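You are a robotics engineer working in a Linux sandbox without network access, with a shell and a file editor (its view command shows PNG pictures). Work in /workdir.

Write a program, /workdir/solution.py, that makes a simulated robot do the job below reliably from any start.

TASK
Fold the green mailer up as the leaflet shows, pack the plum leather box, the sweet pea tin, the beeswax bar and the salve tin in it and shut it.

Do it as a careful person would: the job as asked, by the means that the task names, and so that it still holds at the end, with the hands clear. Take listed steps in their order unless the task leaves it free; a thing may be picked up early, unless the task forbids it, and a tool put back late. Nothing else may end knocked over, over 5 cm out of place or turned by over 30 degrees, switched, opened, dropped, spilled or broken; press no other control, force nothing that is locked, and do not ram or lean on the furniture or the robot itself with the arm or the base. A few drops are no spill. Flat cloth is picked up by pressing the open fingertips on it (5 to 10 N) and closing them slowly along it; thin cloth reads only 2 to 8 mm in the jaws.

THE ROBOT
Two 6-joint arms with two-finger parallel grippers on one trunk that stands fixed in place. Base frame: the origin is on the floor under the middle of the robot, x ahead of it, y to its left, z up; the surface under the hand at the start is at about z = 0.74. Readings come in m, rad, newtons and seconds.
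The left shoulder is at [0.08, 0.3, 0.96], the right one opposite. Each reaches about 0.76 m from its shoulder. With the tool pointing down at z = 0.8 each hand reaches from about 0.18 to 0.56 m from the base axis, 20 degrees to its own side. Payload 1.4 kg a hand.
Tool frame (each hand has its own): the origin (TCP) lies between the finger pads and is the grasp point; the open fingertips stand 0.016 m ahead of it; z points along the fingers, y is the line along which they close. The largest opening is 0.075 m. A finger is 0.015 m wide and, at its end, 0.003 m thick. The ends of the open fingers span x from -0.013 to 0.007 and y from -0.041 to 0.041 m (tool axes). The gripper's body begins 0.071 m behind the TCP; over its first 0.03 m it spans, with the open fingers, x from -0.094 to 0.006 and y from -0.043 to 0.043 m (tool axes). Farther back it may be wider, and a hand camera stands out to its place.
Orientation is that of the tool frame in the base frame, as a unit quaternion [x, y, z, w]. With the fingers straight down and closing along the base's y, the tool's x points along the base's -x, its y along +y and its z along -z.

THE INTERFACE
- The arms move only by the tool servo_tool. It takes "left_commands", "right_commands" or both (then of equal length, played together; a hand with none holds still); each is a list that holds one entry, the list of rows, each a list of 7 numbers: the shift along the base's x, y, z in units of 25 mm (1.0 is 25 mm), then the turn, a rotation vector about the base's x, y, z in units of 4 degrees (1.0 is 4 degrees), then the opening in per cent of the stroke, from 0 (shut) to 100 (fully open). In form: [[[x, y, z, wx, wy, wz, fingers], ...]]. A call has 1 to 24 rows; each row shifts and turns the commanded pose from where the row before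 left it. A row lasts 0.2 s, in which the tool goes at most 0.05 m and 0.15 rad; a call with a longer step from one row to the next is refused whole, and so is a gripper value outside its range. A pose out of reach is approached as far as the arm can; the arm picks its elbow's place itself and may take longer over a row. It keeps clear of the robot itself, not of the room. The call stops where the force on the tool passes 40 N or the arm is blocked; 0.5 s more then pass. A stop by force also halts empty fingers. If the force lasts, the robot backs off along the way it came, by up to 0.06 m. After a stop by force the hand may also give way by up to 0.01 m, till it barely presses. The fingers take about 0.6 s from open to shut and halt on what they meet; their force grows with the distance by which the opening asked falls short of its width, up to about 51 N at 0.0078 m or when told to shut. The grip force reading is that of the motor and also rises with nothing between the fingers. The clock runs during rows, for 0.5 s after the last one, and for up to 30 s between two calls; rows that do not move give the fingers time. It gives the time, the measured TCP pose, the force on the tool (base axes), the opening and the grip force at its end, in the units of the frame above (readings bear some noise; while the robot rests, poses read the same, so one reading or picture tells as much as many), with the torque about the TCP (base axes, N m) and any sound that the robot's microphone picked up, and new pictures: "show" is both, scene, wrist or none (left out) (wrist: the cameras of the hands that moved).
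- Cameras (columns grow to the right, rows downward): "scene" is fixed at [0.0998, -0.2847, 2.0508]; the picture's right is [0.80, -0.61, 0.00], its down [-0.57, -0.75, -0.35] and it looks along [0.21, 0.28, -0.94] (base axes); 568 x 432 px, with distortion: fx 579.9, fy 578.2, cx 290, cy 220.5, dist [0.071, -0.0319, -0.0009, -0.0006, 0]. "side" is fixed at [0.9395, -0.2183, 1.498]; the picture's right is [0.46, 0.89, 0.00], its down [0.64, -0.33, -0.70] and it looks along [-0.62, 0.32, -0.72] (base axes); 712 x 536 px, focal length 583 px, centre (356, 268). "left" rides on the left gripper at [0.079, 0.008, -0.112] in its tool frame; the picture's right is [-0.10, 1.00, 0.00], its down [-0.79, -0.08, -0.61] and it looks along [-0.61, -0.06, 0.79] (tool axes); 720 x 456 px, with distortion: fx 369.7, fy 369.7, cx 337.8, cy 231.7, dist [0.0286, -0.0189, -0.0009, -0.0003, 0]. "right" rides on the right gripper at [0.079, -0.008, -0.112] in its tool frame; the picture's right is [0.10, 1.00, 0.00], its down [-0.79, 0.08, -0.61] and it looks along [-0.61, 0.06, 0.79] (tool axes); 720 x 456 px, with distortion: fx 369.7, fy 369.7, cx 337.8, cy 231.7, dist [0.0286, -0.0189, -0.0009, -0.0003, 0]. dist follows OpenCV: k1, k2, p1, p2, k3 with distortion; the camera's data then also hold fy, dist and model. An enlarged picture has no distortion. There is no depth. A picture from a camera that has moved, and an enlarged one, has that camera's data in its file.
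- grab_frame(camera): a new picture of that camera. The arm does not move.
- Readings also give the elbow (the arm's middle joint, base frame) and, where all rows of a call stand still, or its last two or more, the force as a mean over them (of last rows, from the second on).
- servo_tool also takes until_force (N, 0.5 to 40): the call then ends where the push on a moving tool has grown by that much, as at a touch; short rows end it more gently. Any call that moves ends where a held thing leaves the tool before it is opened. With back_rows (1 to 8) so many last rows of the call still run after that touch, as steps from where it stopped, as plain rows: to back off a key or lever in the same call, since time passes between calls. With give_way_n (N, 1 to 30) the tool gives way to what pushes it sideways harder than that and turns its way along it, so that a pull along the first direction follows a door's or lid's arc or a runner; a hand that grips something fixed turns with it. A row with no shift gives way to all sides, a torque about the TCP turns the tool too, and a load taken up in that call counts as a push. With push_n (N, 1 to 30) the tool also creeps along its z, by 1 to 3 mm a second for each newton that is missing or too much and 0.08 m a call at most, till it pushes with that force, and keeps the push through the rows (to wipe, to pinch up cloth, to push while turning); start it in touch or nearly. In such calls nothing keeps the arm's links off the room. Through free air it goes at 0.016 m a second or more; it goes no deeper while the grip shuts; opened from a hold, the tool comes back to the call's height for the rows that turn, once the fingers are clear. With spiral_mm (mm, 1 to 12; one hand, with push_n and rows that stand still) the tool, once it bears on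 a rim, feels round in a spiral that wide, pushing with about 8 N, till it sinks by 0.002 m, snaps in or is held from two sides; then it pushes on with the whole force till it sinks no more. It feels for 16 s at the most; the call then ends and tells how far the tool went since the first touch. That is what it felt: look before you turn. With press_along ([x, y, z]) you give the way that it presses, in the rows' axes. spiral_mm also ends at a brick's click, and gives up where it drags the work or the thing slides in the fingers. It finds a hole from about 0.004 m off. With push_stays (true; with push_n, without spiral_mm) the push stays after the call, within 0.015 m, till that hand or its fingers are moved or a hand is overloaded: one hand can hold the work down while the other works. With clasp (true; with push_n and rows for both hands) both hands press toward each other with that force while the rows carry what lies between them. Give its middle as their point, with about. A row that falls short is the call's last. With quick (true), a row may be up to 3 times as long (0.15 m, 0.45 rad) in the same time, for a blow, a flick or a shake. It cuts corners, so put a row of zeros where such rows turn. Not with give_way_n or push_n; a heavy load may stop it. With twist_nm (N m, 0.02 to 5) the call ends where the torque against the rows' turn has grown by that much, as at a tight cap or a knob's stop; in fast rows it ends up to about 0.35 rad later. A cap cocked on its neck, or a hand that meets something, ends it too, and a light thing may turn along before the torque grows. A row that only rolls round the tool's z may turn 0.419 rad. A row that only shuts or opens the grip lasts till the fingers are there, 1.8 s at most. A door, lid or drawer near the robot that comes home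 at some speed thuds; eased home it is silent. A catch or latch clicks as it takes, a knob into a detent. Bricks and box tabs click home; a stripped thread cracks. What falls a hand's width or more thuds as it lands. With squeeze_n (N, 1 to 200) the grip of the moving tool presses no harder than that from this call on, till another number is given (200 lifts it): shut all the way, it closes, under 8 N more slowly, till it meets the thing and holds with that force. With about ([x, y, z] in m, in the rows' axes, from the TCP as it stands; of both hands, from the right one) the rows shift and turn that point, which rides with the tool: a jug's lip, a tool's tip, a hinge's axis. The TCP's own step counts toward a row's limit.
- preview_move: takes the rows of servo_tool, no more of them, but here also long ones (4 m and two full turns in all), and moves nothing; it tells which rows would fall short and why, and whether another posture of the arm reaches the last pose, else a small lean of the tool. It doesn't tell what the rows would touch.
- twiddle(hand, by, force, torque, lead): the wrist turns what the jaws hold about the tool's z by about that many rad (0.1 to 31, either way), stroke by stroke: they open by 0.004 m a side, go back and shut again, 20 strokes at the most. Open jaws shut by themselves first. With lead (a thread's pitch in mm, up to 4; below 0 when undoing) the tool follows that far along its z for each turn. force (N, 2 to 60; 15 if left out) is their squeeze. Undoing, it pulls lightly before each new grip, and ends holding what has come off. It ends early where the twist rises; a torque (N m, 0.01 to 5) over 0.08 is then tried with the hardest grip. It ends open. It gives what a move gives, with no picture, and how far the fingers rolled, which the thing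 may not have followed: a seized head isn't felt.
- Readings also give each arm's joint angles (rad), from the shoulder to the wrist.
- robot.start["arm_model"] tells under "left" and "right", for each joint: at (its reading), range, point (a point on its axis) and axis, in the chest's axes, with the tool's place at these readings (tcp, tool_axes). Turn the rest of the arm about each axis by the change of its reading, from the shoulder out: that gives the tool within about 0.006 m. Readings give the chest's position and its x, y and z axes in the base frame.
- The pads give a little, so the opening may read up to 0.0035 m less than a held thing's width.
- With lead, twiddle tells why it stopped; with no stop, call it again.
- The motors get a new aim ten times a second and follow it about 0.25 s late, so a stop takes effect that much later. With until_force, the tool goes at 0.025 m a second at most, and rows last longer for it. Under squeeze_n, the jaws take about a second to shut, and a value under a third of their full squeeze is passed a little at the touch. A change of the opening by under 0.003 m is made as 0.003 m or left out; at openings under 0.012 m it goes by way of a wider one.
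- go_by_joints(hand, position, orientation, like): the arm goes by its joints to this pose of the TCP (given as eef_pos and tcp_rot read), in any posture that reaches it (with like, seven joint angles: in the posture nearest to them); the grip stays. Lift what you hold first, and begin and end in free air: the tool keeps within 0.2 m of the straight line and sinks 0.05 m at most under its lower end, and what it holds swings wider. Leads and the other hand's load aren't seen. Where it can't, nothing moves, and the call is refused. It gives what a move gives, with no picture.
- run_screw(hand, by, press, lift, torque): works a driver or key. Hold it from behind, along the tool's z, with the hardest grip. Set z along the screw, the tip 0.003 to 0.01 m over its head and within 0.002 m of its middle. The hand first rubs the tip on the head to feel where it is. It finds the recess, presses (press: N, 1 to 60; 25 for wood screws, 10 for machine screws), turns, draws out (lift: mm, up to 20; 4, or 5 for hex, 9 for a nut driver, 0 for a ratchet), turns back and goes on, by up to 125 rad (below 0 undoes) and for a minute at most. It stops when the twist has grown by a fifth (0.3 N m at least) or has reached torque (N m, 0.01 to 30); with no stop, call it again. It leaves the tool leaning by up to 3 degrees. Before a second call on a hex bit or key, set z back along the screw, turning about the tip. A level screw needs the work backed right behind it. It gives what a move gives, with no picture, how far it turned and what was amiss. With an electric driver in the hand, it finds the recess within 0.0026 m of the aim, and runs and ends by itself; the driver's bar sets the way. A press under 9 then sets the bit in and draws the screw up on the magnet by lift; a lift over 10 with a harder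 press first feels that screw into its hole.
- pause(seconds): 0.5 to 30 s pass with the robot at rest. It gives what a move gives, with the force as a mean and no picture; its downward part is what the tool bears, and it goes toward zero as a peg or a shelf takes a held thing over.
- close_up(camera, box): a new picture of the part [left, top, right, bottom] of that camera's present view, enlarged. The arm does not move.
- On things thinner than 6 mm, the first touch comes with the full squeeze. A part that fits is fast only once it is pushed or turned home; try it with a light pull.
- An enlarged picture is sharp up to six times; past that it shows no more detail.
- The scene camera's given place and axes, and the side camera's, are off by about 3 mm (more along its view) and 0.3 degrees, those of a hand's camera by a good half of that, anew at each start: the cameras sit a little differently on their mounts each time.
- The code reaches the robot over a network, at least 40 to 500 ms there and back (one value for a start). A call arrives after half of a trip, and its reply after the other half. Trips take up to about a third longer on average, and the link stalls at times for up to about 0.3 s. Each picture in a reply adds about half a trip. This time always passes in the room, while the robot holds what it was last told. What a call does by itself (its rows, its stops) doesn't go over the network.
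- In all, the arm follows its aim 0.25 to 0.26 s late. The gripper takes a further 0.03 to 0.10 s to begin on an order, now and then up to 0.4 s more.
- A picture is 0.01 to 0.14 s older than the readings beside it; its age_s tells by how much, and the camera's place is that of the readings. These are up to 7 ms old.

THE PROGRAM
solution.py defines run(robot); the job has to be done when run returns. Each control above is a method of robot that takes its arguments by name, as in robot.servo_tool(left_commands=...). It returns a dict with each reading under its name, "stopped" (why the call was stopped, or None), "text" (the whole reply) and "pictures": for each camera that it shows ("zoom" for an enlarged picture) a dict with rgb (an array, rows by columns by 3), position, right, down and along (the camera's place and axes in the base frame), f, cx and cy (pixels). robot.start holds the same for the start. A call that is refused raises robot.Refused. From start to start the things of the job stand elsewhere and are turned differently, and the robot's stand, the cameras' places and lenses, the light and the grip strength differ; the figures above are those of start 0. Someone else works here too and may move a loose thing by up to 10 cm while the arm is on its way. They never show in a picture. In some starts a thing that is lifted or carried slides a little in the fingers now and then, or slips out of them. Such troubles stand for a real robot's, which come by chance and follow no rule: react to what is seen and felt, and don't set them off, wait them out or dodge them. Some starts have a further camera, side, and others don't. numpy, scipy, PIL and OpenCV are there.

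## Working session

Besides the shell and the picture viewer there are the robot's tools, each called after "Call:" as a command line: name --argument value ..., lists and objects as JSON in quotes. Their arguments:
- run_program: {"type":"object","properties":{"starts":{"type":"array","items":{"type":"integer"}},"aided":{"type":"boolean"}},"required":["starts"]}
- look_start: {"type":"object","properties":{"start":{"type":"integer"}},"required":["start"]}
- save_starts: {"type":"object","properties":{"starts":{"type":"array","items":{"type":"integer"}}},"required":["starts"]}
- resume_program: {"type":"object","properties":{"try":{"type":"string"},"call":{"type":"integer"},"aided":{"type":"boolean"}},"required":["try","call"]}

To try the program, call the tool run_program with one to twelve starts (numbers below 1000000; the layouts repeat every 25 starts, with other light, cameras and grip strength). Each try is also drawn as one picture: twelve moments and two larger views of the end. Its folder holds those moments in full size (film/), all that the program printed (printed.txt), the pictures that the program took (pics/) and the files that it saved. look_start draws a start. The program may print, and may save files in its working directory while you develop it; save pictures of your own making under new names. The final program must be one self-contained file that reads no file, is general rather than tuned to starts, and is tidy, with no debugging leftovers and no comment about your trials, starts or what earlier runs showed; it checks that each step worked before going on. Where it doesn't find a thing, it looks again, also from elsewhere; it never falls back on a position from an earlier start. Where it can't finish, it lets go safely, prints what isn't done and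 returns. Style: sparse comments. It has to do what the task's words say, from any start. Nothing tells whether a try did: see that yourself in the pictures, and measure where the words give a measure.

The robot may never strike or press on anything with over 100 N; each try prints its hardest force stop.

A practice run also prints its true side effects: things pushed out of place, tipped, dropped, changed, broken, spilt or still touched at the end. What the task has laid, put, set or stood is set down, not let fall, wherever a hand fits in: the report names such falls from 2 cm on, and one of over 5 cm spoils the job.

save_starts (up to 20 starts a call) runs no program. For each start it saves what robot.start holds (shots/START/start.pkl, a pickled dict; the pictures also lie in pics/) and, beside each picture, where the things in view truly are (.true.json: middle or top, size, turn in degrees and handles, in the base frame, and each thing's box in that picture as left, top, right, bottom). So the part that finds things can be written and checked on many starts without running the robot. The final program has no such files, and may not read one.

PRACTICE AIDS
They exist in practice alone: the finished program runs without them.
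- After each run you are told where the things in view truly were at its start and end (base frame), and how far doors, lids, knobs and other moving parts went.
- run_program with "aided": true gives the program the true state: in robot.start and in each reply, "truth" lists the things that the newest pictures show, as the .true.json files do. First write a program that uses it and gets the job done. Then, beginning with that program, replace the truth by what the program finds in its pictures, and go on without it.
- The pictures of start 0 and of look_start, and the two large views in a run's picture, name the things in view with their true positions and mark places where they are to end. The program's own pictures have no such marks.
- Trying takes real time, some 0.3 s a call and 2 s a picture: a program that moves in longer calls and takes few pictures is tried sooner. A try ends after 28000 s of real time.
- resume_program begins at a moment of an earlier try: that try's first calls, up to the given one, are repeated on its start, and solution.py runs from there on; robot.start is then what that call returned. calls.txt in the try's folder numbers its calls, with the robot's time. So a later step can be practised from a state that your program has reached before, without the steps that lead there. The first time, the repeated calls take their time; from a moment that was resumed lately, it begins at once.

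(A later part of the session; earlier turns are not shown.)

Call:
run_program --starts '[2]'

```text
start 2: the program ran to its end; ended at 14 s after 15 calls; force stops 0; side effects: none; picture: runs/004_start2/film.png
truly, at the start (base frame, m): green mailer middle [0.376, 0.053, 0.741], turned -93.0 degrees; plum leather box middle [0.579, -0.196, 0.749], turned 85.0 degrees; green mailer inside top [0.38, 0.053, 0.743], turned -93.0 degrees; sweet pea tin middle [0.381, 0.348, 0.748], turned 174.0 degrees; beeswax bar middle [0.437, 0.411, 0.748], turned 12.0 degrees; salve tin middle [0.448, -0.283, 0.749], turned 20.0 degrees; green mailer right outer wall middle [0.369, -0.089, 0.741], turned to 0.0 degrees (shut 90.0, open 0.0); green mailer right front ear middle [0.27, -0.076, 0.741], turned to -0.0 degrees (shut 90.0, open 0.0); green mailer right wall top middle [0.367, -0.126, 0.741], turned to 0.0 degrees (shut 90.0, open 0.0); green mailer right inner wall middle [0.365, -0.163, 0.741], turned to 0.0 degrees (shut 90.0, open 0.0); green mailer right back ear middle [0.468, -0.087, 0.741], turned to 0.0 degrees (shut 90.0, open 0.0); green mailer front wall middle [0.276, 0.058, 0.741], turned to 0.0 degrees (shut 90.0, open 0.0); green mailer left front ear middle [0.284, 0.193, 0.741], turned to -0.0 degrees (shut 90.0, open 0.0); green mailer left outer wall middle [0.384, 0.196, 0.741], turned to 0.0 degrees (shut 90.0, open 0.0); green mailer left wall top middle [0.386, 0.233, 0.741], turned to 0.0 degrees (shut 90.0, open 0.0); green mailer back wall middle [0.477, 0.048, 0.741], turned to -0.0 degrees (shut 90.0, open 0.0)
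truly, at the end (base frame, m): green mailer middle [0.376, 0.053, 0.741], turned -93.0 degrees; plum leather box middle [0.579, -0.196, 0.749], turned 85.0 degrees; green mailer inside top [0.38, 0.053, 0.743], turned -93.0 degrees; sweet pea tin middle [0.381, 0.348, 0.748], turned 174.0 degrees; beeswax bar middle [0.437, 0.411, 0.748], turned 12.0 degrees; salve tin middle [0.448, -0.283, 0.749], turned 20.0 degrees; green mailer right inner wall middle [0.365, -0.163, 0.741], turned to 0.0 degrees (shut 90.0, open 0.0); leaflet middle [0.421, -0.65, 0.873], turned 90.0 degrees; green mailer left inner wall middle [0.387, 0.27, 0.741], turned to 0.0 degrees (shut 90.0, open 0.0); green mailer right wall top middle [0.367, -0.126, 0.741], turned to 0.0 degrees (shut 90.0, open 0.0); pusher block middle [0.6, -0.36, 0.76], turned 90.0 degrees; green mailer left wall top middle [0.386, 0.233, 0.741], turned to 0.0 degrees (shut 90.0, open 0.0); follower disc middle [0.6, -0.46, 0.753], turned 90.0 degrees; green mailer left front ear middle [0.284, 0.193, 0.741], turned to -0.0 degrees (shut 90.0, open 0.0); green mailer right outer wall middle [0.369, -0.089, 0.741], turned to 0.0 degrees (shut 90.0, open 0.0); green mailer left outer wall middle [0.384, 0.196, 0.741], turned to 0.0 degrees (shut 90.0, open 0.0)
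truly, parts that move: green mailer right outer wall turns from 90 (shut) to 0 (open) degrees: 0 at the start, 0 to 0 on the way, 0 at the end; green mailer right front ear turns from 90 (shut) to 0 (open) degrees: -0 at the start, -0 to -0 on the way, -0 at the end; green mailer right wall top turns from 90 (shut) to 0 (open) degrees: 0 at the start, 0 to 0 on the way, 0 at the end; green mailer right inner wall turns from 90 (shut) to 0 (open) degrees: 0 at the start, 0 to 0 on the way, 0 at the end; green mailer right back ear turns from 90 (shut) to 0 (open) degrees: 0 at the start, 0 to 0 on the way, 0 at the end; green mailer front wall turns from 90 (shut) to 0 (open) degrees: 0 at the start, 0 to 0 on the way, 0 at the end; green mailer left front ear turns from 90 (shut) to 0 (open) degrees: -0 at the start, -0 to -0 on the way, -0 at the end; green mailer left outer wall turns from 90 (shut) to 0 (open) degrees: 0 at the start, 0 to 0 on the way, 0 at the end
0, 1.766, 1.213, 1.585, -0.271] | right_elbow: [0.1188, -0.316, 1.2209] | left joints allow a turn about the tool's z of: [1.571, -2.618] | right joints allow a turn about the tool's z of: [2.443, -1.745] | chest position: [0.0001, 0.0001, 0.9601] | chest axes: [[1.0, 0.0, 0.0], [0.0, 1.0, 0.0], [0.0, 0.0, 1.0]]
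time: 12.0 | left_eef_pos: [0.2985, 0.4459, 1.0018] | left_tcp_rot: [-0.001, 1.0, -0.001, -0.003] | left_ft_force: [-4.1, -2.5, -2.4] | left_ft_torque: [0.06, -0.03, 0.02] | left_finger_gap: 0.0751 | left_gripper_force: 0.1 | left_joint angles: [-0.476, 0.185, 0.0, 1.538, 1.428, 1.573, -0.473] | left_elbow: [0.1208, 0.331, 1.22] | right_eef_pos: [0.3179, -0.3847, 0.9533] | right_tcp_rot: [-0.002, 1.0, -0.008, 0.002] | right_ft_force: [-4.7, 1.7, -2.4] | right_ft_torque: [-0.06, -0.02, -0.04] | right_finger_gap: 0.0 | right_gripper_force: 38.5 | right_joint angles: [-0.265, 0.155, 0.0, 1.765, 1.215, 1.585, -0.271] | right_elbow: [0.1188, -0.316, 1.2209] | left joints allow a turn about the tool's z of: [1.571, -2.618] | right joints allow a turn about the tool's z of: [2.443, -1.745] | chest position: [0.0001, 0.0001, 0.9601] | chest axes: [[1.0, 0.0, 0.0], [0.0, 1.0, 0.0], [0.0, 0.0, 1.0]]
time: 13.0 | left_eef_pos: [0.3001, 0.4466, 1.0026] | left_tcp_rot: [-0.001, 1.0, -0.001, -0.003] | left_ft_force: [-4.8, -1.6, -2.7] | left_ft_torque: [0.06, 0.01, 0.03] | left_finger_gap: 0.0751 | left_gripper_force: 0.1 | left_joint angles: [-0.475, 0.19, 0.0, 1.527, 1.429, 1.573, -0.473] | left_elbow: [0.122, 0.3321, 1.2189] | right_eef_pos: [0.3185, -0.3848, 0.9543] | right_tcp_rot: [-0.002, 1.0, -0.008, 0.003] | right_ft_force: [-4.2, 1.2, -2.5] | right_ft_torque: [-0.06, -0.03, -0.05] | right_finger_gap: 0.0 | right_gripper_force: 38.6 | right_joint angles: [-0.267, 0.155, 0.0, 1.759, 1.216, 1.585, -0.271] | right_elbow: [0.1188, -0.316, 1.2209] | left joints allow a turn about the tool's z of: [1.571, -2.618] | right joints allow a turn about the tool's z of: [2.443, -1.745] | chest position: [0.0001, 0.0001, 0.9601] | chest axes: [[1.0, 0.0, 0.0], [0.0, 1.0, 0.0], [0.0, 0.0, 1.0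]]
{'stopped': None, 'text': 'left hand would fall short: row 3 (row 3: joint 4 at its end (1 is at the shoulder); short by 0.192 m and 0.0 rad; no clear posture reaches the last pose from here)', 'left hand would fall short': 'row 3 (row 3: joint 4 at its end (1 is at the shoulder); short by 0.192 m and 0.0 rad; no clear posture reaches the last pose from here)', 'pictures': {}}
```

```bash
cd /workdir; cat runs/004_start2/calls.txt; python3 - <<'E'
import re
for l in open('runs/004_start2/printed.txt'):
    p=[x for x in l.split(' | ') if re.match('time|.*eef_pos|.*tcp_rot|.*ft_force',x)]
    print(' '.join(p) if p else l[:600])
E
cat > mont.py <<'E'
import sys,glob
from PIL import Image, ImageDraw
def mont(fs,out,cols=3,w=None):
    ims=[Image.open(f).convert('RGB') for f in fs]
    if w: ims=[i.resize((w,int(i.height*w/i.width)),Image.LANCZOS) for i in ims]
    W=max(i.width for i in ims);H=max(i.height for i in ims)
    cols=min(cols,len(ims))
    m=Image.new('RGB',(W*cols,H*((len(ims)+cols-1)//cols)))
    for k,(i,f) in enumerate(zip(ims,fs)):
        ImageDraw.Draw(i).text((3,3),f.split('/')[-1][:-4],fill=(255,255,0))
        m.paste(i,((k%cols)*W,(k//cols)*H))
    m.save(out)
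if __name__=='__main__':
    cols=int(sys.argv[1]);w=int(sys.argv[2])
    mont(sys.argv[3:],'/workdir/pics/a.png',cols,w or None)
E
python3 mont.py 3 0 runs/004_start2/pics/*zoom.png; ls runs/004_start2/pics
```

```text
1 1.0 s servo_tool
2 2.0 s servo_tool
3 4.4 s servo_tool
4 5.4 s servo_tool
5 6.2 s close_up
6 6.8 s close_up
7 7.3 s close_up
8 7.8 s close_up
9 8.2 s close_up
10 8.7 s close_up
11 9.9 s servo_tool
12 10.9 s servo_tool
13 12.0 s servo_tool
14 13.0 s servo_tool
15 13.3 s preview_move
time: 1.0 left_eef_pos: [0.2997, 0.146, 1.0027] left_tcp_rot: [0.002, 1.0, -0.006, -0.003] left_ft_force: [0.7, 0.3, -0.1] right_eef_pos: [0.3219, -0.0848, 0.9514] right_tcp_rot: [-0.006, 1.0, -0.002, 0.004] right_ft_force: [-0.1, -0.3, -0.2]
time: 2.0 left_eef_pos: [0.2997, 0.146, 1.0027] left_tcp_rot: [0.002, 1.0, -0.006, -0.003] left_ft_force: [0.9, -0.5, -0.3] right_eef_pos: [0.3219, -0.0848, 0.9514] right_tcp_rot: [-0.006, 1.0, -0.002, 0.004] right_ft_force: [-0.3, 0.3, -1.1]
time: 4.4 left_eef_pos: [0.2971, 0.4424, 1.0013] left_tcp_rot: [-0.017, 1.0, -0.001, -0.004] left_ft_force: [-3.9, -0.5, -3.0] right_eef_pos: [0.3177, -0.3812, 0.9527] right_tcp_rot: [0.014, 1.0, -0.008, 0.002] right_ft_force: [-4.4, -0.4, -1.8]
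time: 5.4 left_eef_pos: [0.2965, 0.4458, 1.0017] left_tcp_rot: [-0.003, 1.0, -0.001, -0.003] left_ft_force: [-4.7, -1.4, -3.0] right_eef_pos: [0.3175, -0.3842, 0.9524] right_tcp_rot: [-0.001, 1.0, -0.008, 0.001] right_ft_force: [-4.6, 2.0, -1.3]
dict_keys(['stopped', 'text', 'time', 'left_eef_pos', 'left_tcp_rot', 'left_ft_force', 'left_mean force', 'left_ft_torque', 'left_finger_gap', 'left_gripper_force', 'left_joint angles', 'left_elbow', 'right_eef_pos', 'right_tcp_rot', 'right_ft_force', 'right_mean force', 'right_ft_torque', 'right_finger_gap', 'right_gripper_force', 'right_joint angles', 'right_elbow', "left joints allow a turn about the tool's z of", "right joints allow a turn about the tool's z of", 'chest position', 'chest axes', 'pictures']) dict_keys(['scene', 'right', 'left'])

time: 9.9 left_eef_pos: [0.2973, 0.4459, 1.0017] left_tcp_rot: [-0.002, 1.0, -0.001, -0.003] left_ft_force: [-4.6, -2.4, -3.0] right_eef_pos: [0.3179, -0.3846, 0.9526] right_tcp_rot: [-0.001, 1.0, -0.008, 0.002] right_ft_force: [-3.0, 1.9, -2.0]
time: 10.9 left_eef_pos: [0.2981, 0.4458, 1.0022] left_tcp_rot: [-0.002, 1.0, 0.0, -0.003] left_ft_force: [-4.4, -2.3, -3.5] right_eef_pos: [0.3176, -0.3848, 0.9523] right_tcp_rot: [-0.002, 1.0, -0.008, 0.002] right_ft_force: [-4.9, 2.2, -2.5]
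time: 12.0 left_eef_pos: [0.2985, 0.4459, 1.0018] left_tcp_rot: [-0.001, 1.0, -0.001, -0.003] left_ft_force: [-4.1, -2.5, -2.4] right_eef_pos: [0.3179, -0.3847, 0.9533] right_tcp_rot: [-0.002, 1.0, -0.008, 0.002] right_ft_force: [-4.7, 1.7, -2.4]
time: 13.0 left_eef_pos: [0.3001, 0.4466, 1.0026] left_tcp_rot: [-0.001, 1.0, -0.001, -0.003] left_ft_force: [-4.8, -1.6, -2.7] right_eef_pos: [0.3185, -0.3848, 0.9543] right_tcp_rot: [-0.002, 1.0, -0.008, 0.003] right_ft_force: [-4.2, 1.2, -2.5]
{'stopped': None, 'text': 'left hand would fall short: row 3 (row 3: joint 4 at its end (1 is at the shoulder); short by 0.192 m and 0.0 rad; no clear posture reaches the last pose from here)', 'left hand would fall short': 'row 3 (row 3: joint 4 at its end (1 is at the shoulder); short by 0.192 m and 0.0 rad; no clear posture reaches the last pose from here)', 'pictures': {}}

000_left.json
000_left.png
000_right.json
000_right.png
000_scene.json
000_scene.png
000_side.json
000_side.png
004_left.json
004_left.png
004_right.json
004_right.png
004_scene.json
004_scene.png
005_zoom.json
005_zoom.png
006_zoom.json
006_zoom.png
007_zoom.json
007_zoom.png
008_zoom.json
008_zoom.png
009_zoom.json
009_zoom.png
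010_zoom.json
010_zoom.png
```

View /workdir/pics/a.png

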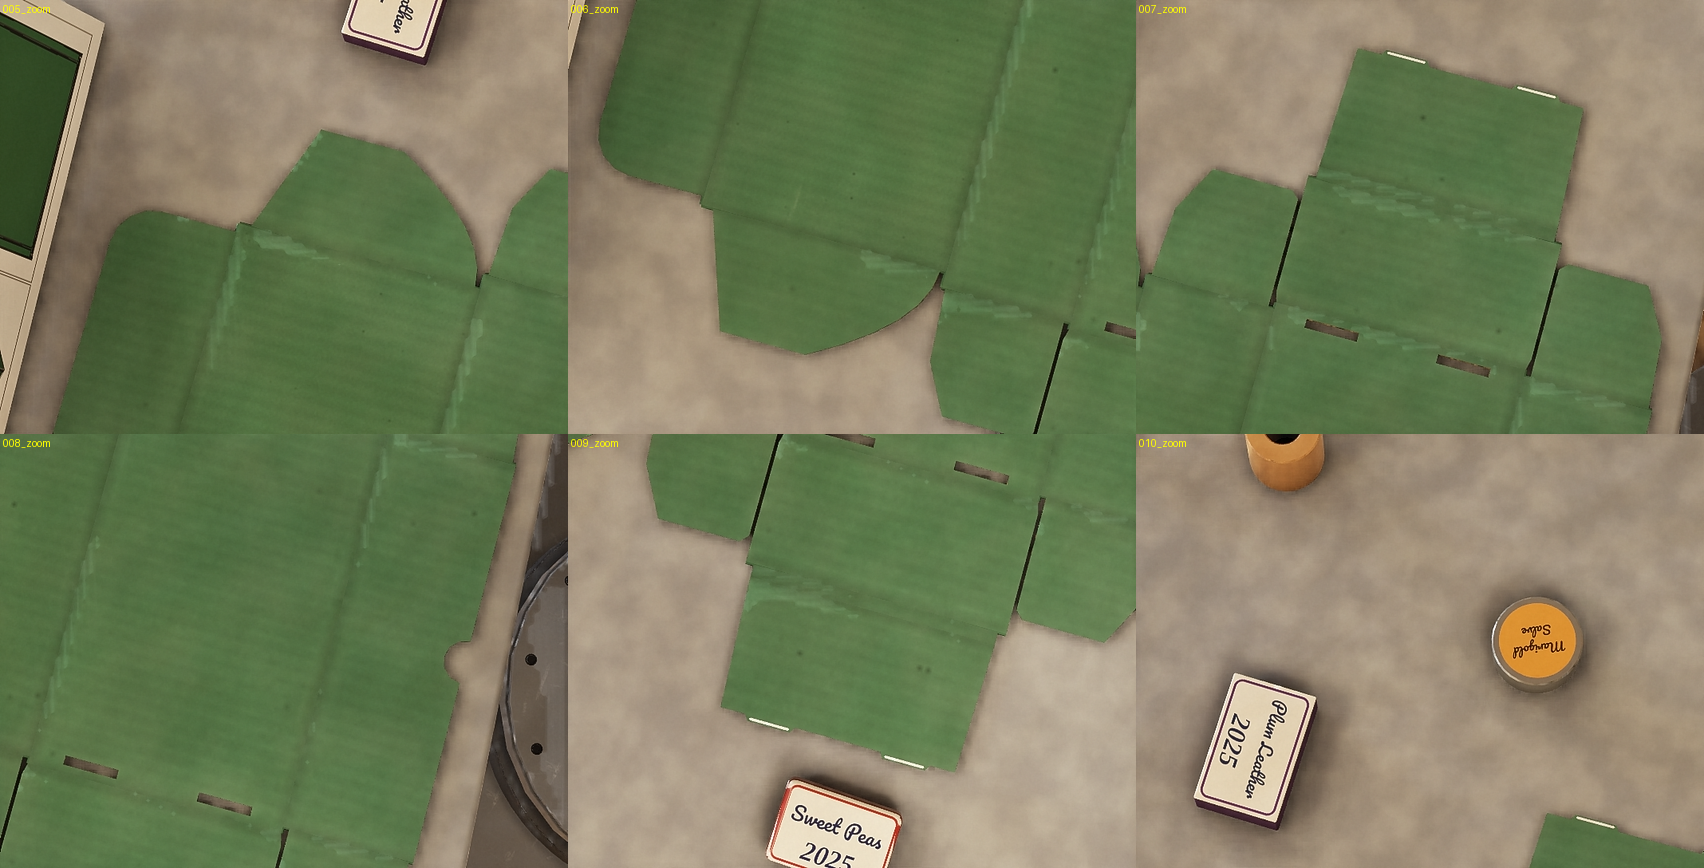

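```bash
cd /workdir; cat > util.py <<'E'
import json,glob,pickle,numpy as np,cv2
from PIL import Image
def load(f):
    f=f.replace('.png','')
    j=json.load(open(f+'.json'))
    p={k:(np.array(v) if isinstance(v,list) else v) for k,v in j.items()}
    p['rgb']=np.array(Image.open(f+'.png').convert('RGB'))
    return p
def project(p,X):
    X=np.asarray(X,float)
    d=X-p['position']
    z=d@p['along']; x=d@p['right']/z; y=d@p['down']/z
    if p.get('dist') is not None:
        k1,k2,p1,p2,k3=p['dist']; r2=np.minimum(x*x+y*y,2.5); g=1+k1*r2+k2*r2**2+k3*r2**3
        x,y=x*g+2*p1*x*y+p2*(r2+2*x*x), y*g+p1*(r2+2*y*y)+2*p2*x*y
    return np.stack([p['f']*x+p['cx'],p.get('fy',p['f'])*y+p['cy']],-1)
def truth(s):
    T={}
    for f in glob.glob(f'/workdir/shots/{s}/pics/*.true.json'):
        for t in json.load(open(f))['things']: T[t['name']]=t
    return T
E
python3 - <<'E'
from util import *
c=np.array([.376,.053,.743]);a=np.radians(-93+90)
R=np.array([[np.cos(a),-np.sin(a),0],[np.sin(a),np.cos(a),0],[0,0,1]])
S=2.4
xs=np.arange(360,-170,-1/S)/1000; ys=np.arange(280,-280,-1/S)/1000
X,Y=np.meshgrid(xs,ys,indexing='ij'); P=np.stack([X,Y,0*X],-1)@R.T+c
out=np.zeros(X.shape+(3,),np.uint8)
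for f in ['runs/004_start2/pics/004_scene.png']+sorted(glob.glob('runs/004_start2/pics/*zoom.png')):
    p=load(f);uv=project(p,P).astype(np.float32)
    im=cv2.remap(p['rgb'],uv[...,0],uv[...,1],cv2.INTER_CUBIC)
    ok=(uv[...,0]>1)&(uv[...,0]<566)&(uv[...,1]>1)&(uv[...,1]<430)
    out[ok]=im[ok]
np.save('pics/rect.npy',out)
o=out.copy()
for x in range(-150,360,50):
    r=int((360-x)*S);cv2.line(o,(0,r),(o.shape[1],r),(255,255,0),1);cv2.putText(o,str(x),(2,r-2),0,.5,(255,255,0))
for y in range(-250,280,50):
    r=int((280-y)*S);cv2.line(o,(r,0),(r,o.shape[0]),(255,255,0),1);cv2.putText(o,str(y),(r+2,12),0,.5,(255,255,0))
Image.fromarray(o).save('pics/a.png')
f=out.astype(float);g=(f[...,1]-f[...,0])/(f.sum(-1)+20)>0.04
cs,_=cv2.findContours(g.astype(np.uint8),cv2.RETR_CCOMP,cv2.CHAIN_APPROX_NONE)
for k in cs:
    if cv2.contourArea(k)>300:
        ap=cv2.approxPolyDP(k,2.2,True)[:,0]
        print(cv2.contourArea(k),[(round(360-r/S,1),round(280-cc/S,1)) for cc,r in ap.tolist()])
E
```

```text
890334.0 [(317.5, -72.1), (319.2, -64.2), (318.8, 77.1), (317.1, 85.0), (311.2, 92.9), (305.0, 96.7), (296.7, 98.3), (258.8, 97.9), (256.7, 103.8), (250.8, 103.8), (229.6, 161.2), (185.4, 161.2), (155.8, 142.1), (145.8, 132.9), (135.8, 119.2), (132.9, 112.5), (131.7, 104.6), (130.0, 103.8), (128.8, 110.0), (125.4, 113.3), (122.9, 147.9), (110.0, 172.1), (67.5, 172.1), (64.2, 169.2), (62.9, 165.8), (63.8, 150.8), (62.1, 142.5), (61.2, 181.2), (56.7, 183.3), (53.8, 253.8), (42.1, 253.8), (39.2, 256.7), (38.3, 255.0), (19.6, 254.6), (17.9, 256.7), (15.0, 253.8), (-28.8, 253.8), (-31.7, 256.7), (-31.2, 255.4), (-32.9, 254.6), (-51.7, 254.6), (-52.9, 255.8), (-55.4, 253.3), (-67.1, 253.3), (-69.6, 184.2), (-70.4, 182.1), (-74.2, 181.2), (-74.6, 120.4), (-72.5, 114.2), (-74.6, 110.4), (-76.7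, 111.2), (-76.2, 167.5), (-80.4, 171.7), (-122.1, 171.7), (-133.3, 152.1), (-132.5, 147.9), (-134.2, 143.3), (-135.4, 113.8), (-136.7, 111.2), (-140.0, 110.4), (-140.4, 108.3), (-140.0, 17.1), (-130.8, 10.8), (-129.2, 2.9), (-130.4, -0.8), (-134.2, -5.0), (-140.0, -7.1), (-139.6, -100.0), (-137.5, -102.1), (-135.0, -137.1), (-121.2, -162.1), (-79.2, -161.7), (-75.0, -157.9), (-73.8, -154.2), (-72.5, -171.7), (-70.0, -171.7), (-68.3, -174.6), (-65.0, -243.3), (-52.9, -243.3), (-50.8, -245.8), (-49.6, -244.2), (-30.4, -244.2), (-29.2, -245.8), (-27.1, -243.3), (16.7, -242.9), (19.2, -245.4), (20.4, -243.8), (39.6, -243.8), (40.8, -245.4), (43.8, -242.5), (55.0, -242.5), (57.9, -172.5), (62.1, -170.8), (62.9, -154.2), (64.2, -154.2), (65.0, -157.5), (69.2, -161.2), (110.8, -160.8), (123.8, -136.7), (126.2, -100.4), (129.6, -98.3), (130.4, -92.1), (132.1, -93.3), (133.3, -100.8), (137.9, -110.4), (144.2, -118.8), (156.7, -130.4), (175.8, -143.3), (186.2, -149.2), (230.0, -149.2), (251.7, -91.2), (257.1, -91.2), (258.8, -89.2), (258.8, -86.2), (260.4, -85.4), (287.5, -85.8), (304.6, -84.2), (312.1, -79.6)]
917.0 [(-27.1, 107.5), (-27.5, 104.6), (-29.2, 103.8), (-54.6, 103.8), (-55.8, 105.4), (-55.8, 108.8), (-52.1, 109.6), (-29.6, 109.6)]
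936.0 [(-26.2, -95.4), (-27.5, -99.6), (-55.0, -98.8), (-55.0, -95.0), (-53.3, -93.8), (-28.3, -93.8)]
881.0 [(43.3, 107.9), (41.7, 104.2), (17.5, 103.8), (14.6, 105.0), (15.8, 109.6), (35.4, 110.0), (42.1, 109.6)]
883.0 [(43.8, -95.0), (42.9, -99.2), (15.4, -98.3), (16.7, -93.8), (36.7, -93.3)]
326.0 [(357.9, -49.6), (360.0, -99.2), (360.0, -50.0)]
```

View /workdir/pics/a.png

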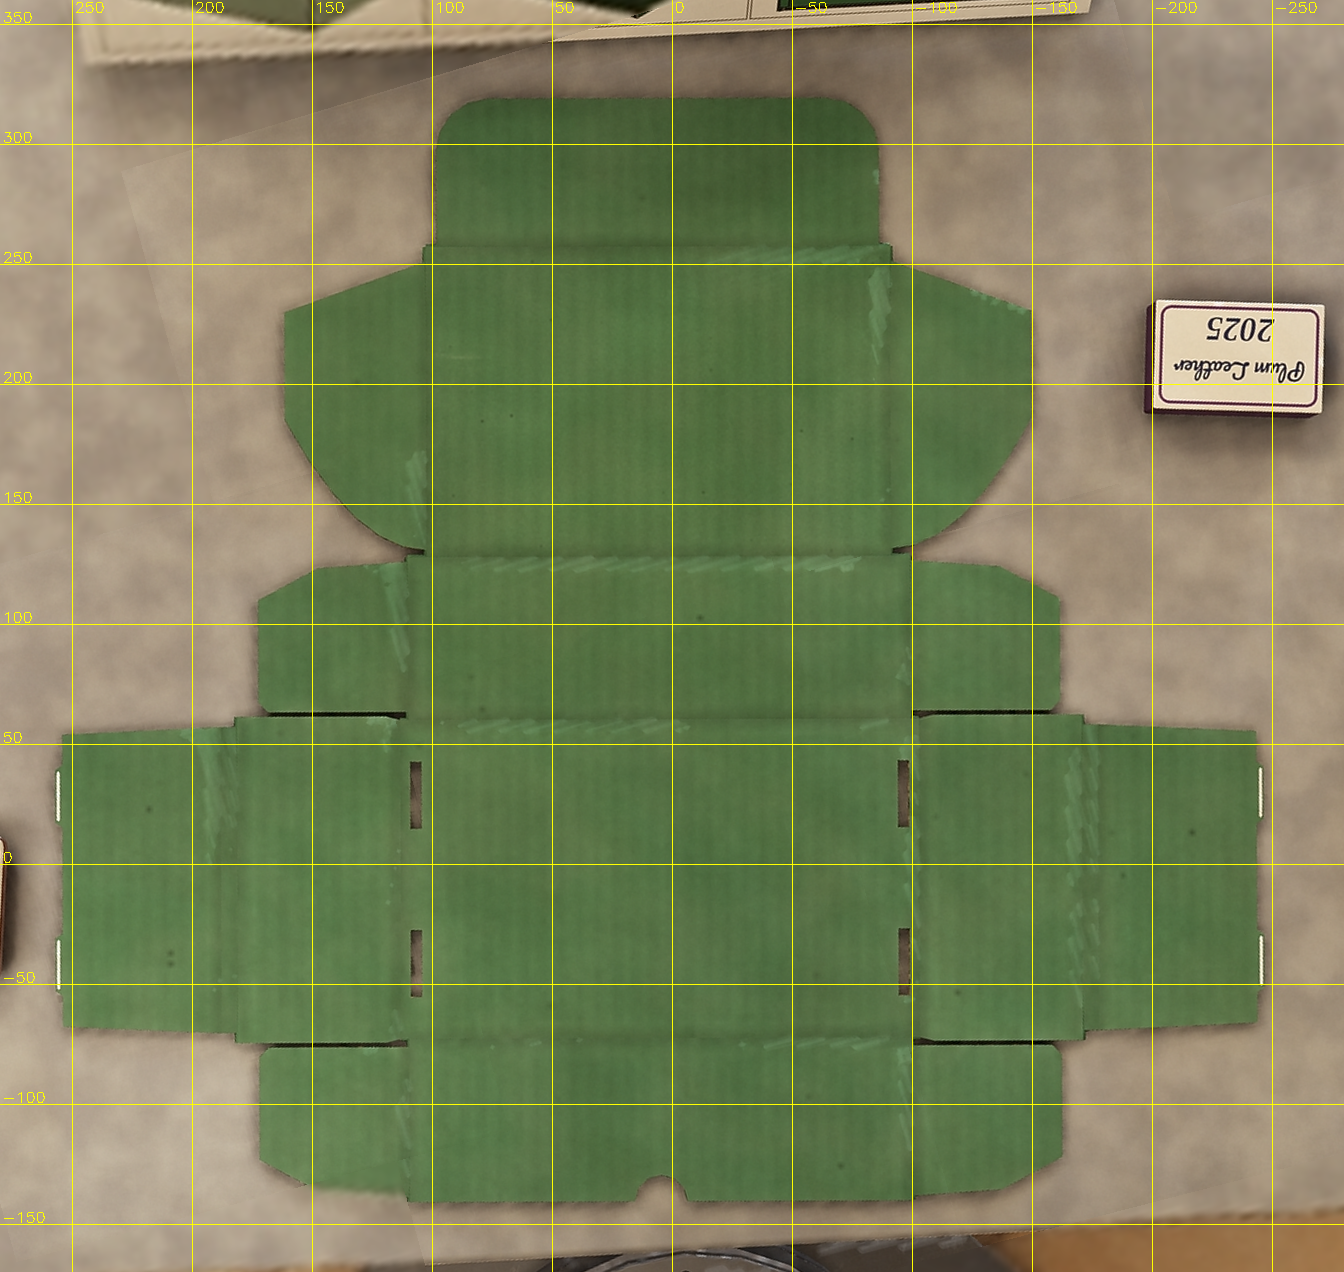

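```bash
cd /workdir
cat > blank.py <<'E'
import numpy as np
half=[(-129,0),(-123.3,0),(-124.8,5.6),(-128.4,9.5),(-134,11.3),(-134,105),(-131,105.5),(-128.5,143),(-115.6,166.6),(-73.5,166.6),(-70,162.5),(-70,108),(-68,108),(-68,176.3),(-64,177.5),(-62.8,183),(-60.5,248.3),(60.5,248.3),(62.8,183),(64,177.5),(68,176.3),(68,108),(70,108),(70,162.5),(73.5,166.6),(116,166.6),(129.4,142.5),(131.5,106),(134.2,105),(137,98),(139,106.5),(143,115),(151,126),(162.3,136.3),(191.8,155.2),(235.8,155.2),(257.2,97.5),(263.5,97.5),(264.8,91.8),(302,91.8),(311,90.3),(317.7,86.5),(323.3,78.8),(325,70),(325,0)][1:]
OUT=np.array(half+[(x,-y) for x,y in half[::-1][1:-1]])/1000
E
python3 - <<'E'
from util import *
from blank import OUT
ims=[]
for s in (0,3,5,9,14,21):
  m=truth(s)['green mailer'];c=np.array(m['centre']);a=np.radians(m['yaw']+90)
  R=np.array([[np.cos(a),-np.sin(a),0],[np.sin(a),np.cos(a),0],[0,0,1]])
  P=np.c_[OUT,np.full(len(OUT),.002)]@R.T+c
  p=load(f'shots/{s}/pics/000_right.png'); uv=project(p,P)
  im=p['rgb'].copy();cv2.polylines(im,[(uv*16).astype(np.int32)],True,(255,255,0),1,cv2.LINE_AA,4);ims.append(im)
Image.fromarray(np.vstack([np.hstack(ims[i:i+2]) for i in (0,2,4)])).save('pics/a.png')
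E
```

```text
(no output)
```

View /workdir/pics/a.png

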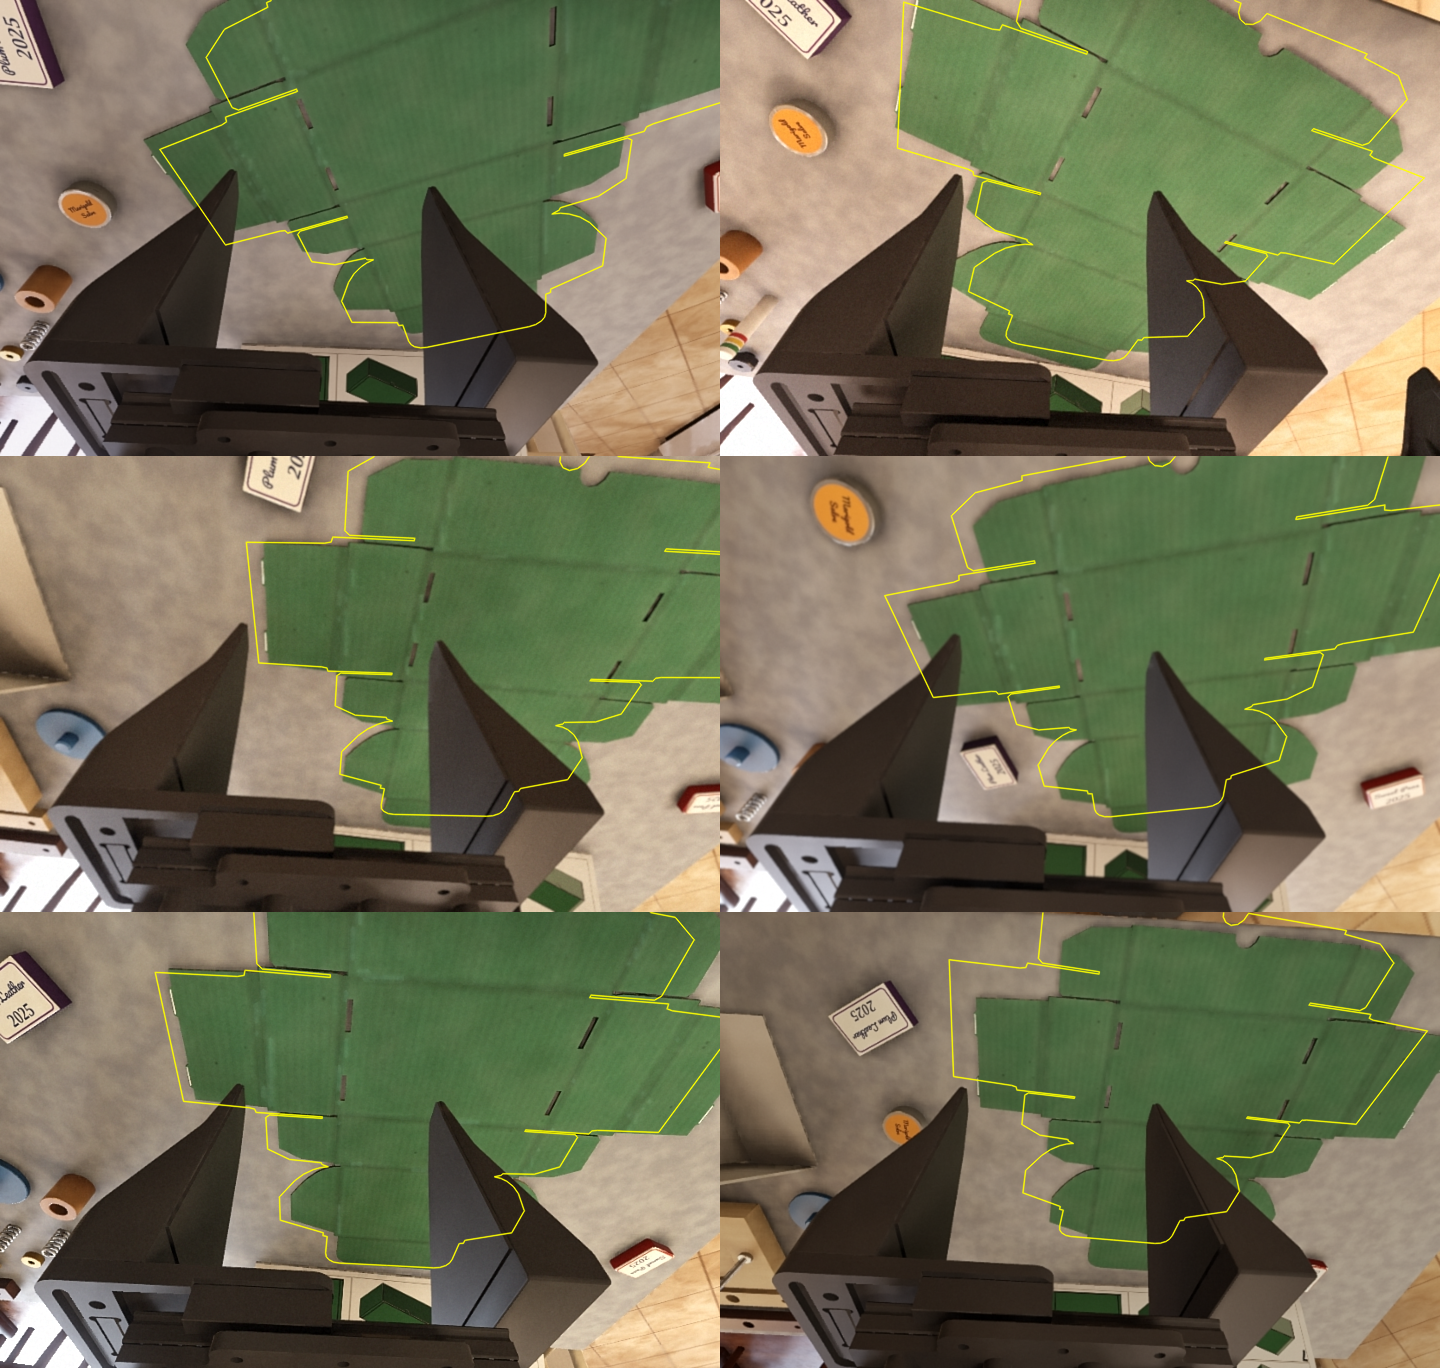

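```bash
cd /workdir; mkdir -p src; cat > kin.py <<'E'
import numpy as np,pickle
from scipy.spatial.transform import Rotation as Rot
np.set_printoptions(suppress=True,precision=4,linewidth=200)
for s in (0,5,9):
  st=pickle.load(open(f'shots/{s}/start.pkl','rb'))
  for h in ('left','right'):
    m=st['arm_model'][h]
    at=np.array(m['at']);P=np.array(m['point']);A=np.array(m['axis']);tcp=np.array(m['tcp']);R=np.array(m['tool_axes']).T
    q=np.array([0,0,0,np.pi/2,np.pi/2,np.pi/2,0])
    for j in range(7):
        if j==2: continue
        r=Rot.from_rotvec(A[j]/np.linalg.norm(A[j])*(q[j]-at[j])).as_matrix()
        P[j+1:]=(P[j+1:]-P[j])@r.T+P[j];A[j+1:]=A[j+1:]@r.T;tcp=r@(tcp-P[j])+P[j];R=r@R
    print(s,h,'\n',np.c_[P,A][[0,1,3,4,5,6]],tcp,R.ravel())
    if s>0: break
E
python3 kin.py
```

```text
0 left 
 [[ 0.06    0.3    -0.0409  0.      0.     -1.    ]
 [ 0.08    0.3     0.     -0.      1.      0.    ]
 [ 0.08    0.3     0.264  -0.      1.     -0.    ]
 [ 0.325   0.3     0.324  -0.      1.     -0.    ]
 [ 0.3646  0.3     0.25    1.      0.     -0.0002]
 [ 0.325   0.3     0.2147  0.0001  0.      1.    ]] [0.281  0.3    0.0837] [-1.0001  0.0001 -0.0001  0.0001  1.     -0.      0.0001 -0.     -1.    ]
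0 right 
 [[ 0.06   -0.3    -0.0409  0.      0.      1.    ]
 [ 0.08   -0.3     0.      0.0001  1.      0.    ]
 [ 0.08   -0.3     0.264   0.0001  1.      0.    ]
 [ 0.325  -0.3     0.324   0.0001  1.      0.    ]
 [ 0.3645 -0.3     0.25   -1.      0.0001 -0.0001]
 [ 0.325  -0.3001  0.2147  0.0001 -0.0001 -1.    ]] [ 0.281  -0.3     0.0837] [-1.      0.0001  0.0001  0.0002  1.     -0.0001 -0.0001 -0.     -1.    ]
5 left 
 [[ 0.06    0.3    -0.0409  0.      0.     -1.    ]
 [ 0.08    0.3     0.     -0.0001  1.      0.    ]
 [ 0.08    0.3     0.264  -0.0001  1.      0.    ]
 [ 0.325   0.3     0.324  -0.0001  1.     -0.    ]
 [ 0.3645  0.3     0.25    1.      0.0001 -0.0002]
 [ 0.325   0.3     0.2147  0.0001 -0.0001  1.    ]] [0.281  0.3    0.0837] [-1.      0.0001 -0.0001  0.      1.      0.0001  0.0002  0.0001 -1.    ]
9 left 
 [[ 0.06    0.3    -0.0409  0.      0.     -1.    ]
 [ 0.0799  0.3     0.     -0.      1.      0.    ]
 [ 0.08    0.3     0.264  -0.      1.      0.    ]
 [ 0.325   0.3     0.324  -0.      1.      0.    ]
 [ 0.3646  0.3     0.25    1.      0.     -0.0001]
 [ 0.325   0.3     0.2147  0.0001  0.      1.    ]] [0.2811 0.3    0.0837] [-1.     -0.0001 -0.0001 -0.      1.     -0.      0.0001 -0.     -1.    ]
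```

```bash
cd /workdir; cat > src/a_core.py <<'E'
import numpy as np
import cv2
from scipy.spatial.transform import Rotation as Rot

HANDS = ('left', 'right')
SIDE = {'left': 1, 'right': -1}
EX, EY, EZ = np.eye(3)
rad, deg = np.radians, np.degrees


def rot(axis, angle):
    return cv2.Rodrigues(np.asarray(axis, float) * float(angle))[0]


def rotvec(R):
    return Rot.from_matrix(R).as_rotvec()


def pose(R=None, p=(0, 0, 0)):
    T = np.eye(4)
    if R is not None:
        T[:3, :3] = R
    T[:3, 3] = p
    return T


def inv(T):
    return pose(T[:3, :3].T, -T[:3, :3].T @ T[:3, 3])


def apply(T, X):
    return np.asarray(X, float) @ T[:3, :3].T + T[:3, 3]


def hinge(point, axis, angle):
    R = rot(axis, angle)
    return pose(R, point - R @ point)


def unit(v):
    return np.asarray(v, float) / np.linalg.norm(v)


def between(A, B, t):
    turn = rotvec(B[:3, :3] @ A[:3, :3].T)
    return pose(rot(turn, t) @ A[:3, :3], A[:3, 3] + t * (B[:3, 3] - A[:3, 3]))


# Arm geometry with the upper arm upright, the forearm level and the tool pointing down.
Q_REF = np.array([0, 0, 0.5, 0.5, 0.5, 0]) * np.pi
Q_MIN = np.array([-2.583, -1.536, 0.035, -1.536, 0.035, -2.059])
Q_MAX = np.array([3.019, 2.059, 3.054, 1.536, 3.107, 2.059])
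JOINT_XZ = [(0.06, 0.919), (0.08, 0.96), (0.08, 1.224), (0.325, 1.284), (0.325, 1.21), (0.325, 1.175)]
DOWN = np.diag([-1.0, 1.0, -1.0])


def joint_frames(hand, q):
    """Tool pose, and a point and the axis of each joint."""
    s = SIDE[hand]
    T, points, axes = np.eye(4), [], []
    for (x, z), axis, angle in zip(JOINT_XZ, (-s * EZ, EY, EY, EY, s * EX, s * EZ), q - Q_REF):
        point = np.array([x, 0.3 * s, z])
        points.append(apply(T, point))
        axes.append(T[:3, :3] @ axis)
        T = T @ hinge(point, axis, angle)
    return T @ pose(DOWN, (0.281, 0.3 * s, 1.0437)), np.array(points), np.array(axes)


def solve_joints(hand, T):
    """Elbow-up joint angles for a tool pose, or None where the arm is too short."""
    s = SIDE[hand]
    wrist = apply(T, (-0.044, 0, -0.1663)) - (0.06, 0.3 * s, 0.96)
    yaw = np.arctan2(wrist[1], wrist[0])
    R = rot(EZ, -yaw) @ T[:3, :3] @ DOWN.T
    pitch, lean, roll = Rot.from_matrix(R).as_euler('YXZ')
    u = np.hypot(wrist[0], wrist[1]) - 0.02 + 0.074 * np.sin(pitch)
    v = wrist[2] + 0.074 * np.cos(pitch)
    upper, fore = 0.264, np.hypot(0.245, 0.06)
    c = (u * u + v * v - upper ** 2 - fore ** 2) / (2 * upper * fore)
    if abs(c) > 1:
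        return None
    bend = np.arccos(c)
    shoulder = np.arctan2(u, v) - np.arctan2(fore * np.sin(bend), upper + fore * c)
    elbow = bend + np.arctan2(0.06, 0.245)
    return np.array([-s * yaw, shoulder, elbow, pitch + np.pi - shoulder - elbow, np.pi / 2 + s * lean, s * roll])


def joint_room(hand, T):
    q = solve_joints(hand, T)
    if q is None:
        return -1.0
    return min((q - Q_MIN).min(), (Q_MAX - q).min(), q[2] - 0.45)
E
python3 - <<'E'
import sys;sys.path.insert(0,'src')
from a_core import *
import pickle
np.set_printoptions(suppress=True,precision=4,linewidth=200)
for s in (0,5,7):
  st=pickle.load(open(f'shots/{s}/start.pkl','rb'))
  for h in HANDS:
    q=np.delete(st[h+'_joint angles'],2);T,_,_=joint_frames(h,q)
    print(T[:3,3],st[h+'_eef_pos'],Rot.from_matrix(T[:3,:3]).as_quat(),st[h+'_tcp_rot'],solve_joints(h,T)-q)
q=np.array([.3,.5,1.2,.4,1.0,.7])
for h in HANDS: print(solve_joints(h,joint_frames(h,q)[0]))
E
```

```text
[0.3366 0.3092 0.9734] [0.3365, 0.3094, 0.9732] [0.008  0.9999 0.0072 0.0036] [0.008, 1.0, 0.007, 0.004] [-0.  0. -0. -0.  0. -0.]
[ 0.2696 -0.0055  0.9517] [0.2698, -0.0055, 0.952] [-0.006   1.      0.0063 -0.0037] [-0.006, 1.0, 0.006, -0.003] [-0. -0. -0.  0. -0. -0.]
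[0.3157 0.0997 0.9827] [0.3162, 0.0997, 0.9827] [ 0.0065  1.     -0.0062 -0.0013] [0.006, 1.0, -0.007, -0.001] [-0.  0. -0.  0.  0.  0.]
[ 0.3649 -0.2072  0.9509] [0.3651, -0.2073, 0.951] [-0.002   1.      0.0059 -0.0007] [-0.001, 1.0, 0.006, -0.001] [ 0. -0. -0.  0. -0.  0.]
[0.2585 0.099  1.0099] [0.2584, 0.0987, 1.0098] [ 0.005   1.     -0.0005  0.0078] [0.005, 1.0, -0.001, 0.008] [ 0. -0.  0. -0.  0.  0.]
[ 0.2558 -0.4754  0.9885] [0.256, -0.4754, 0.989] [ 0.0045  1.     -0.0049 -0.0019] [0.005, 1.0, -0.005, -0.001] [ 0.  0.  0. -0.  0. -0.]
[0.3 0.5 1.2 0.4 1.  0.7]
[0.3 0.5 1.2 0.4 1.  0.7]
```

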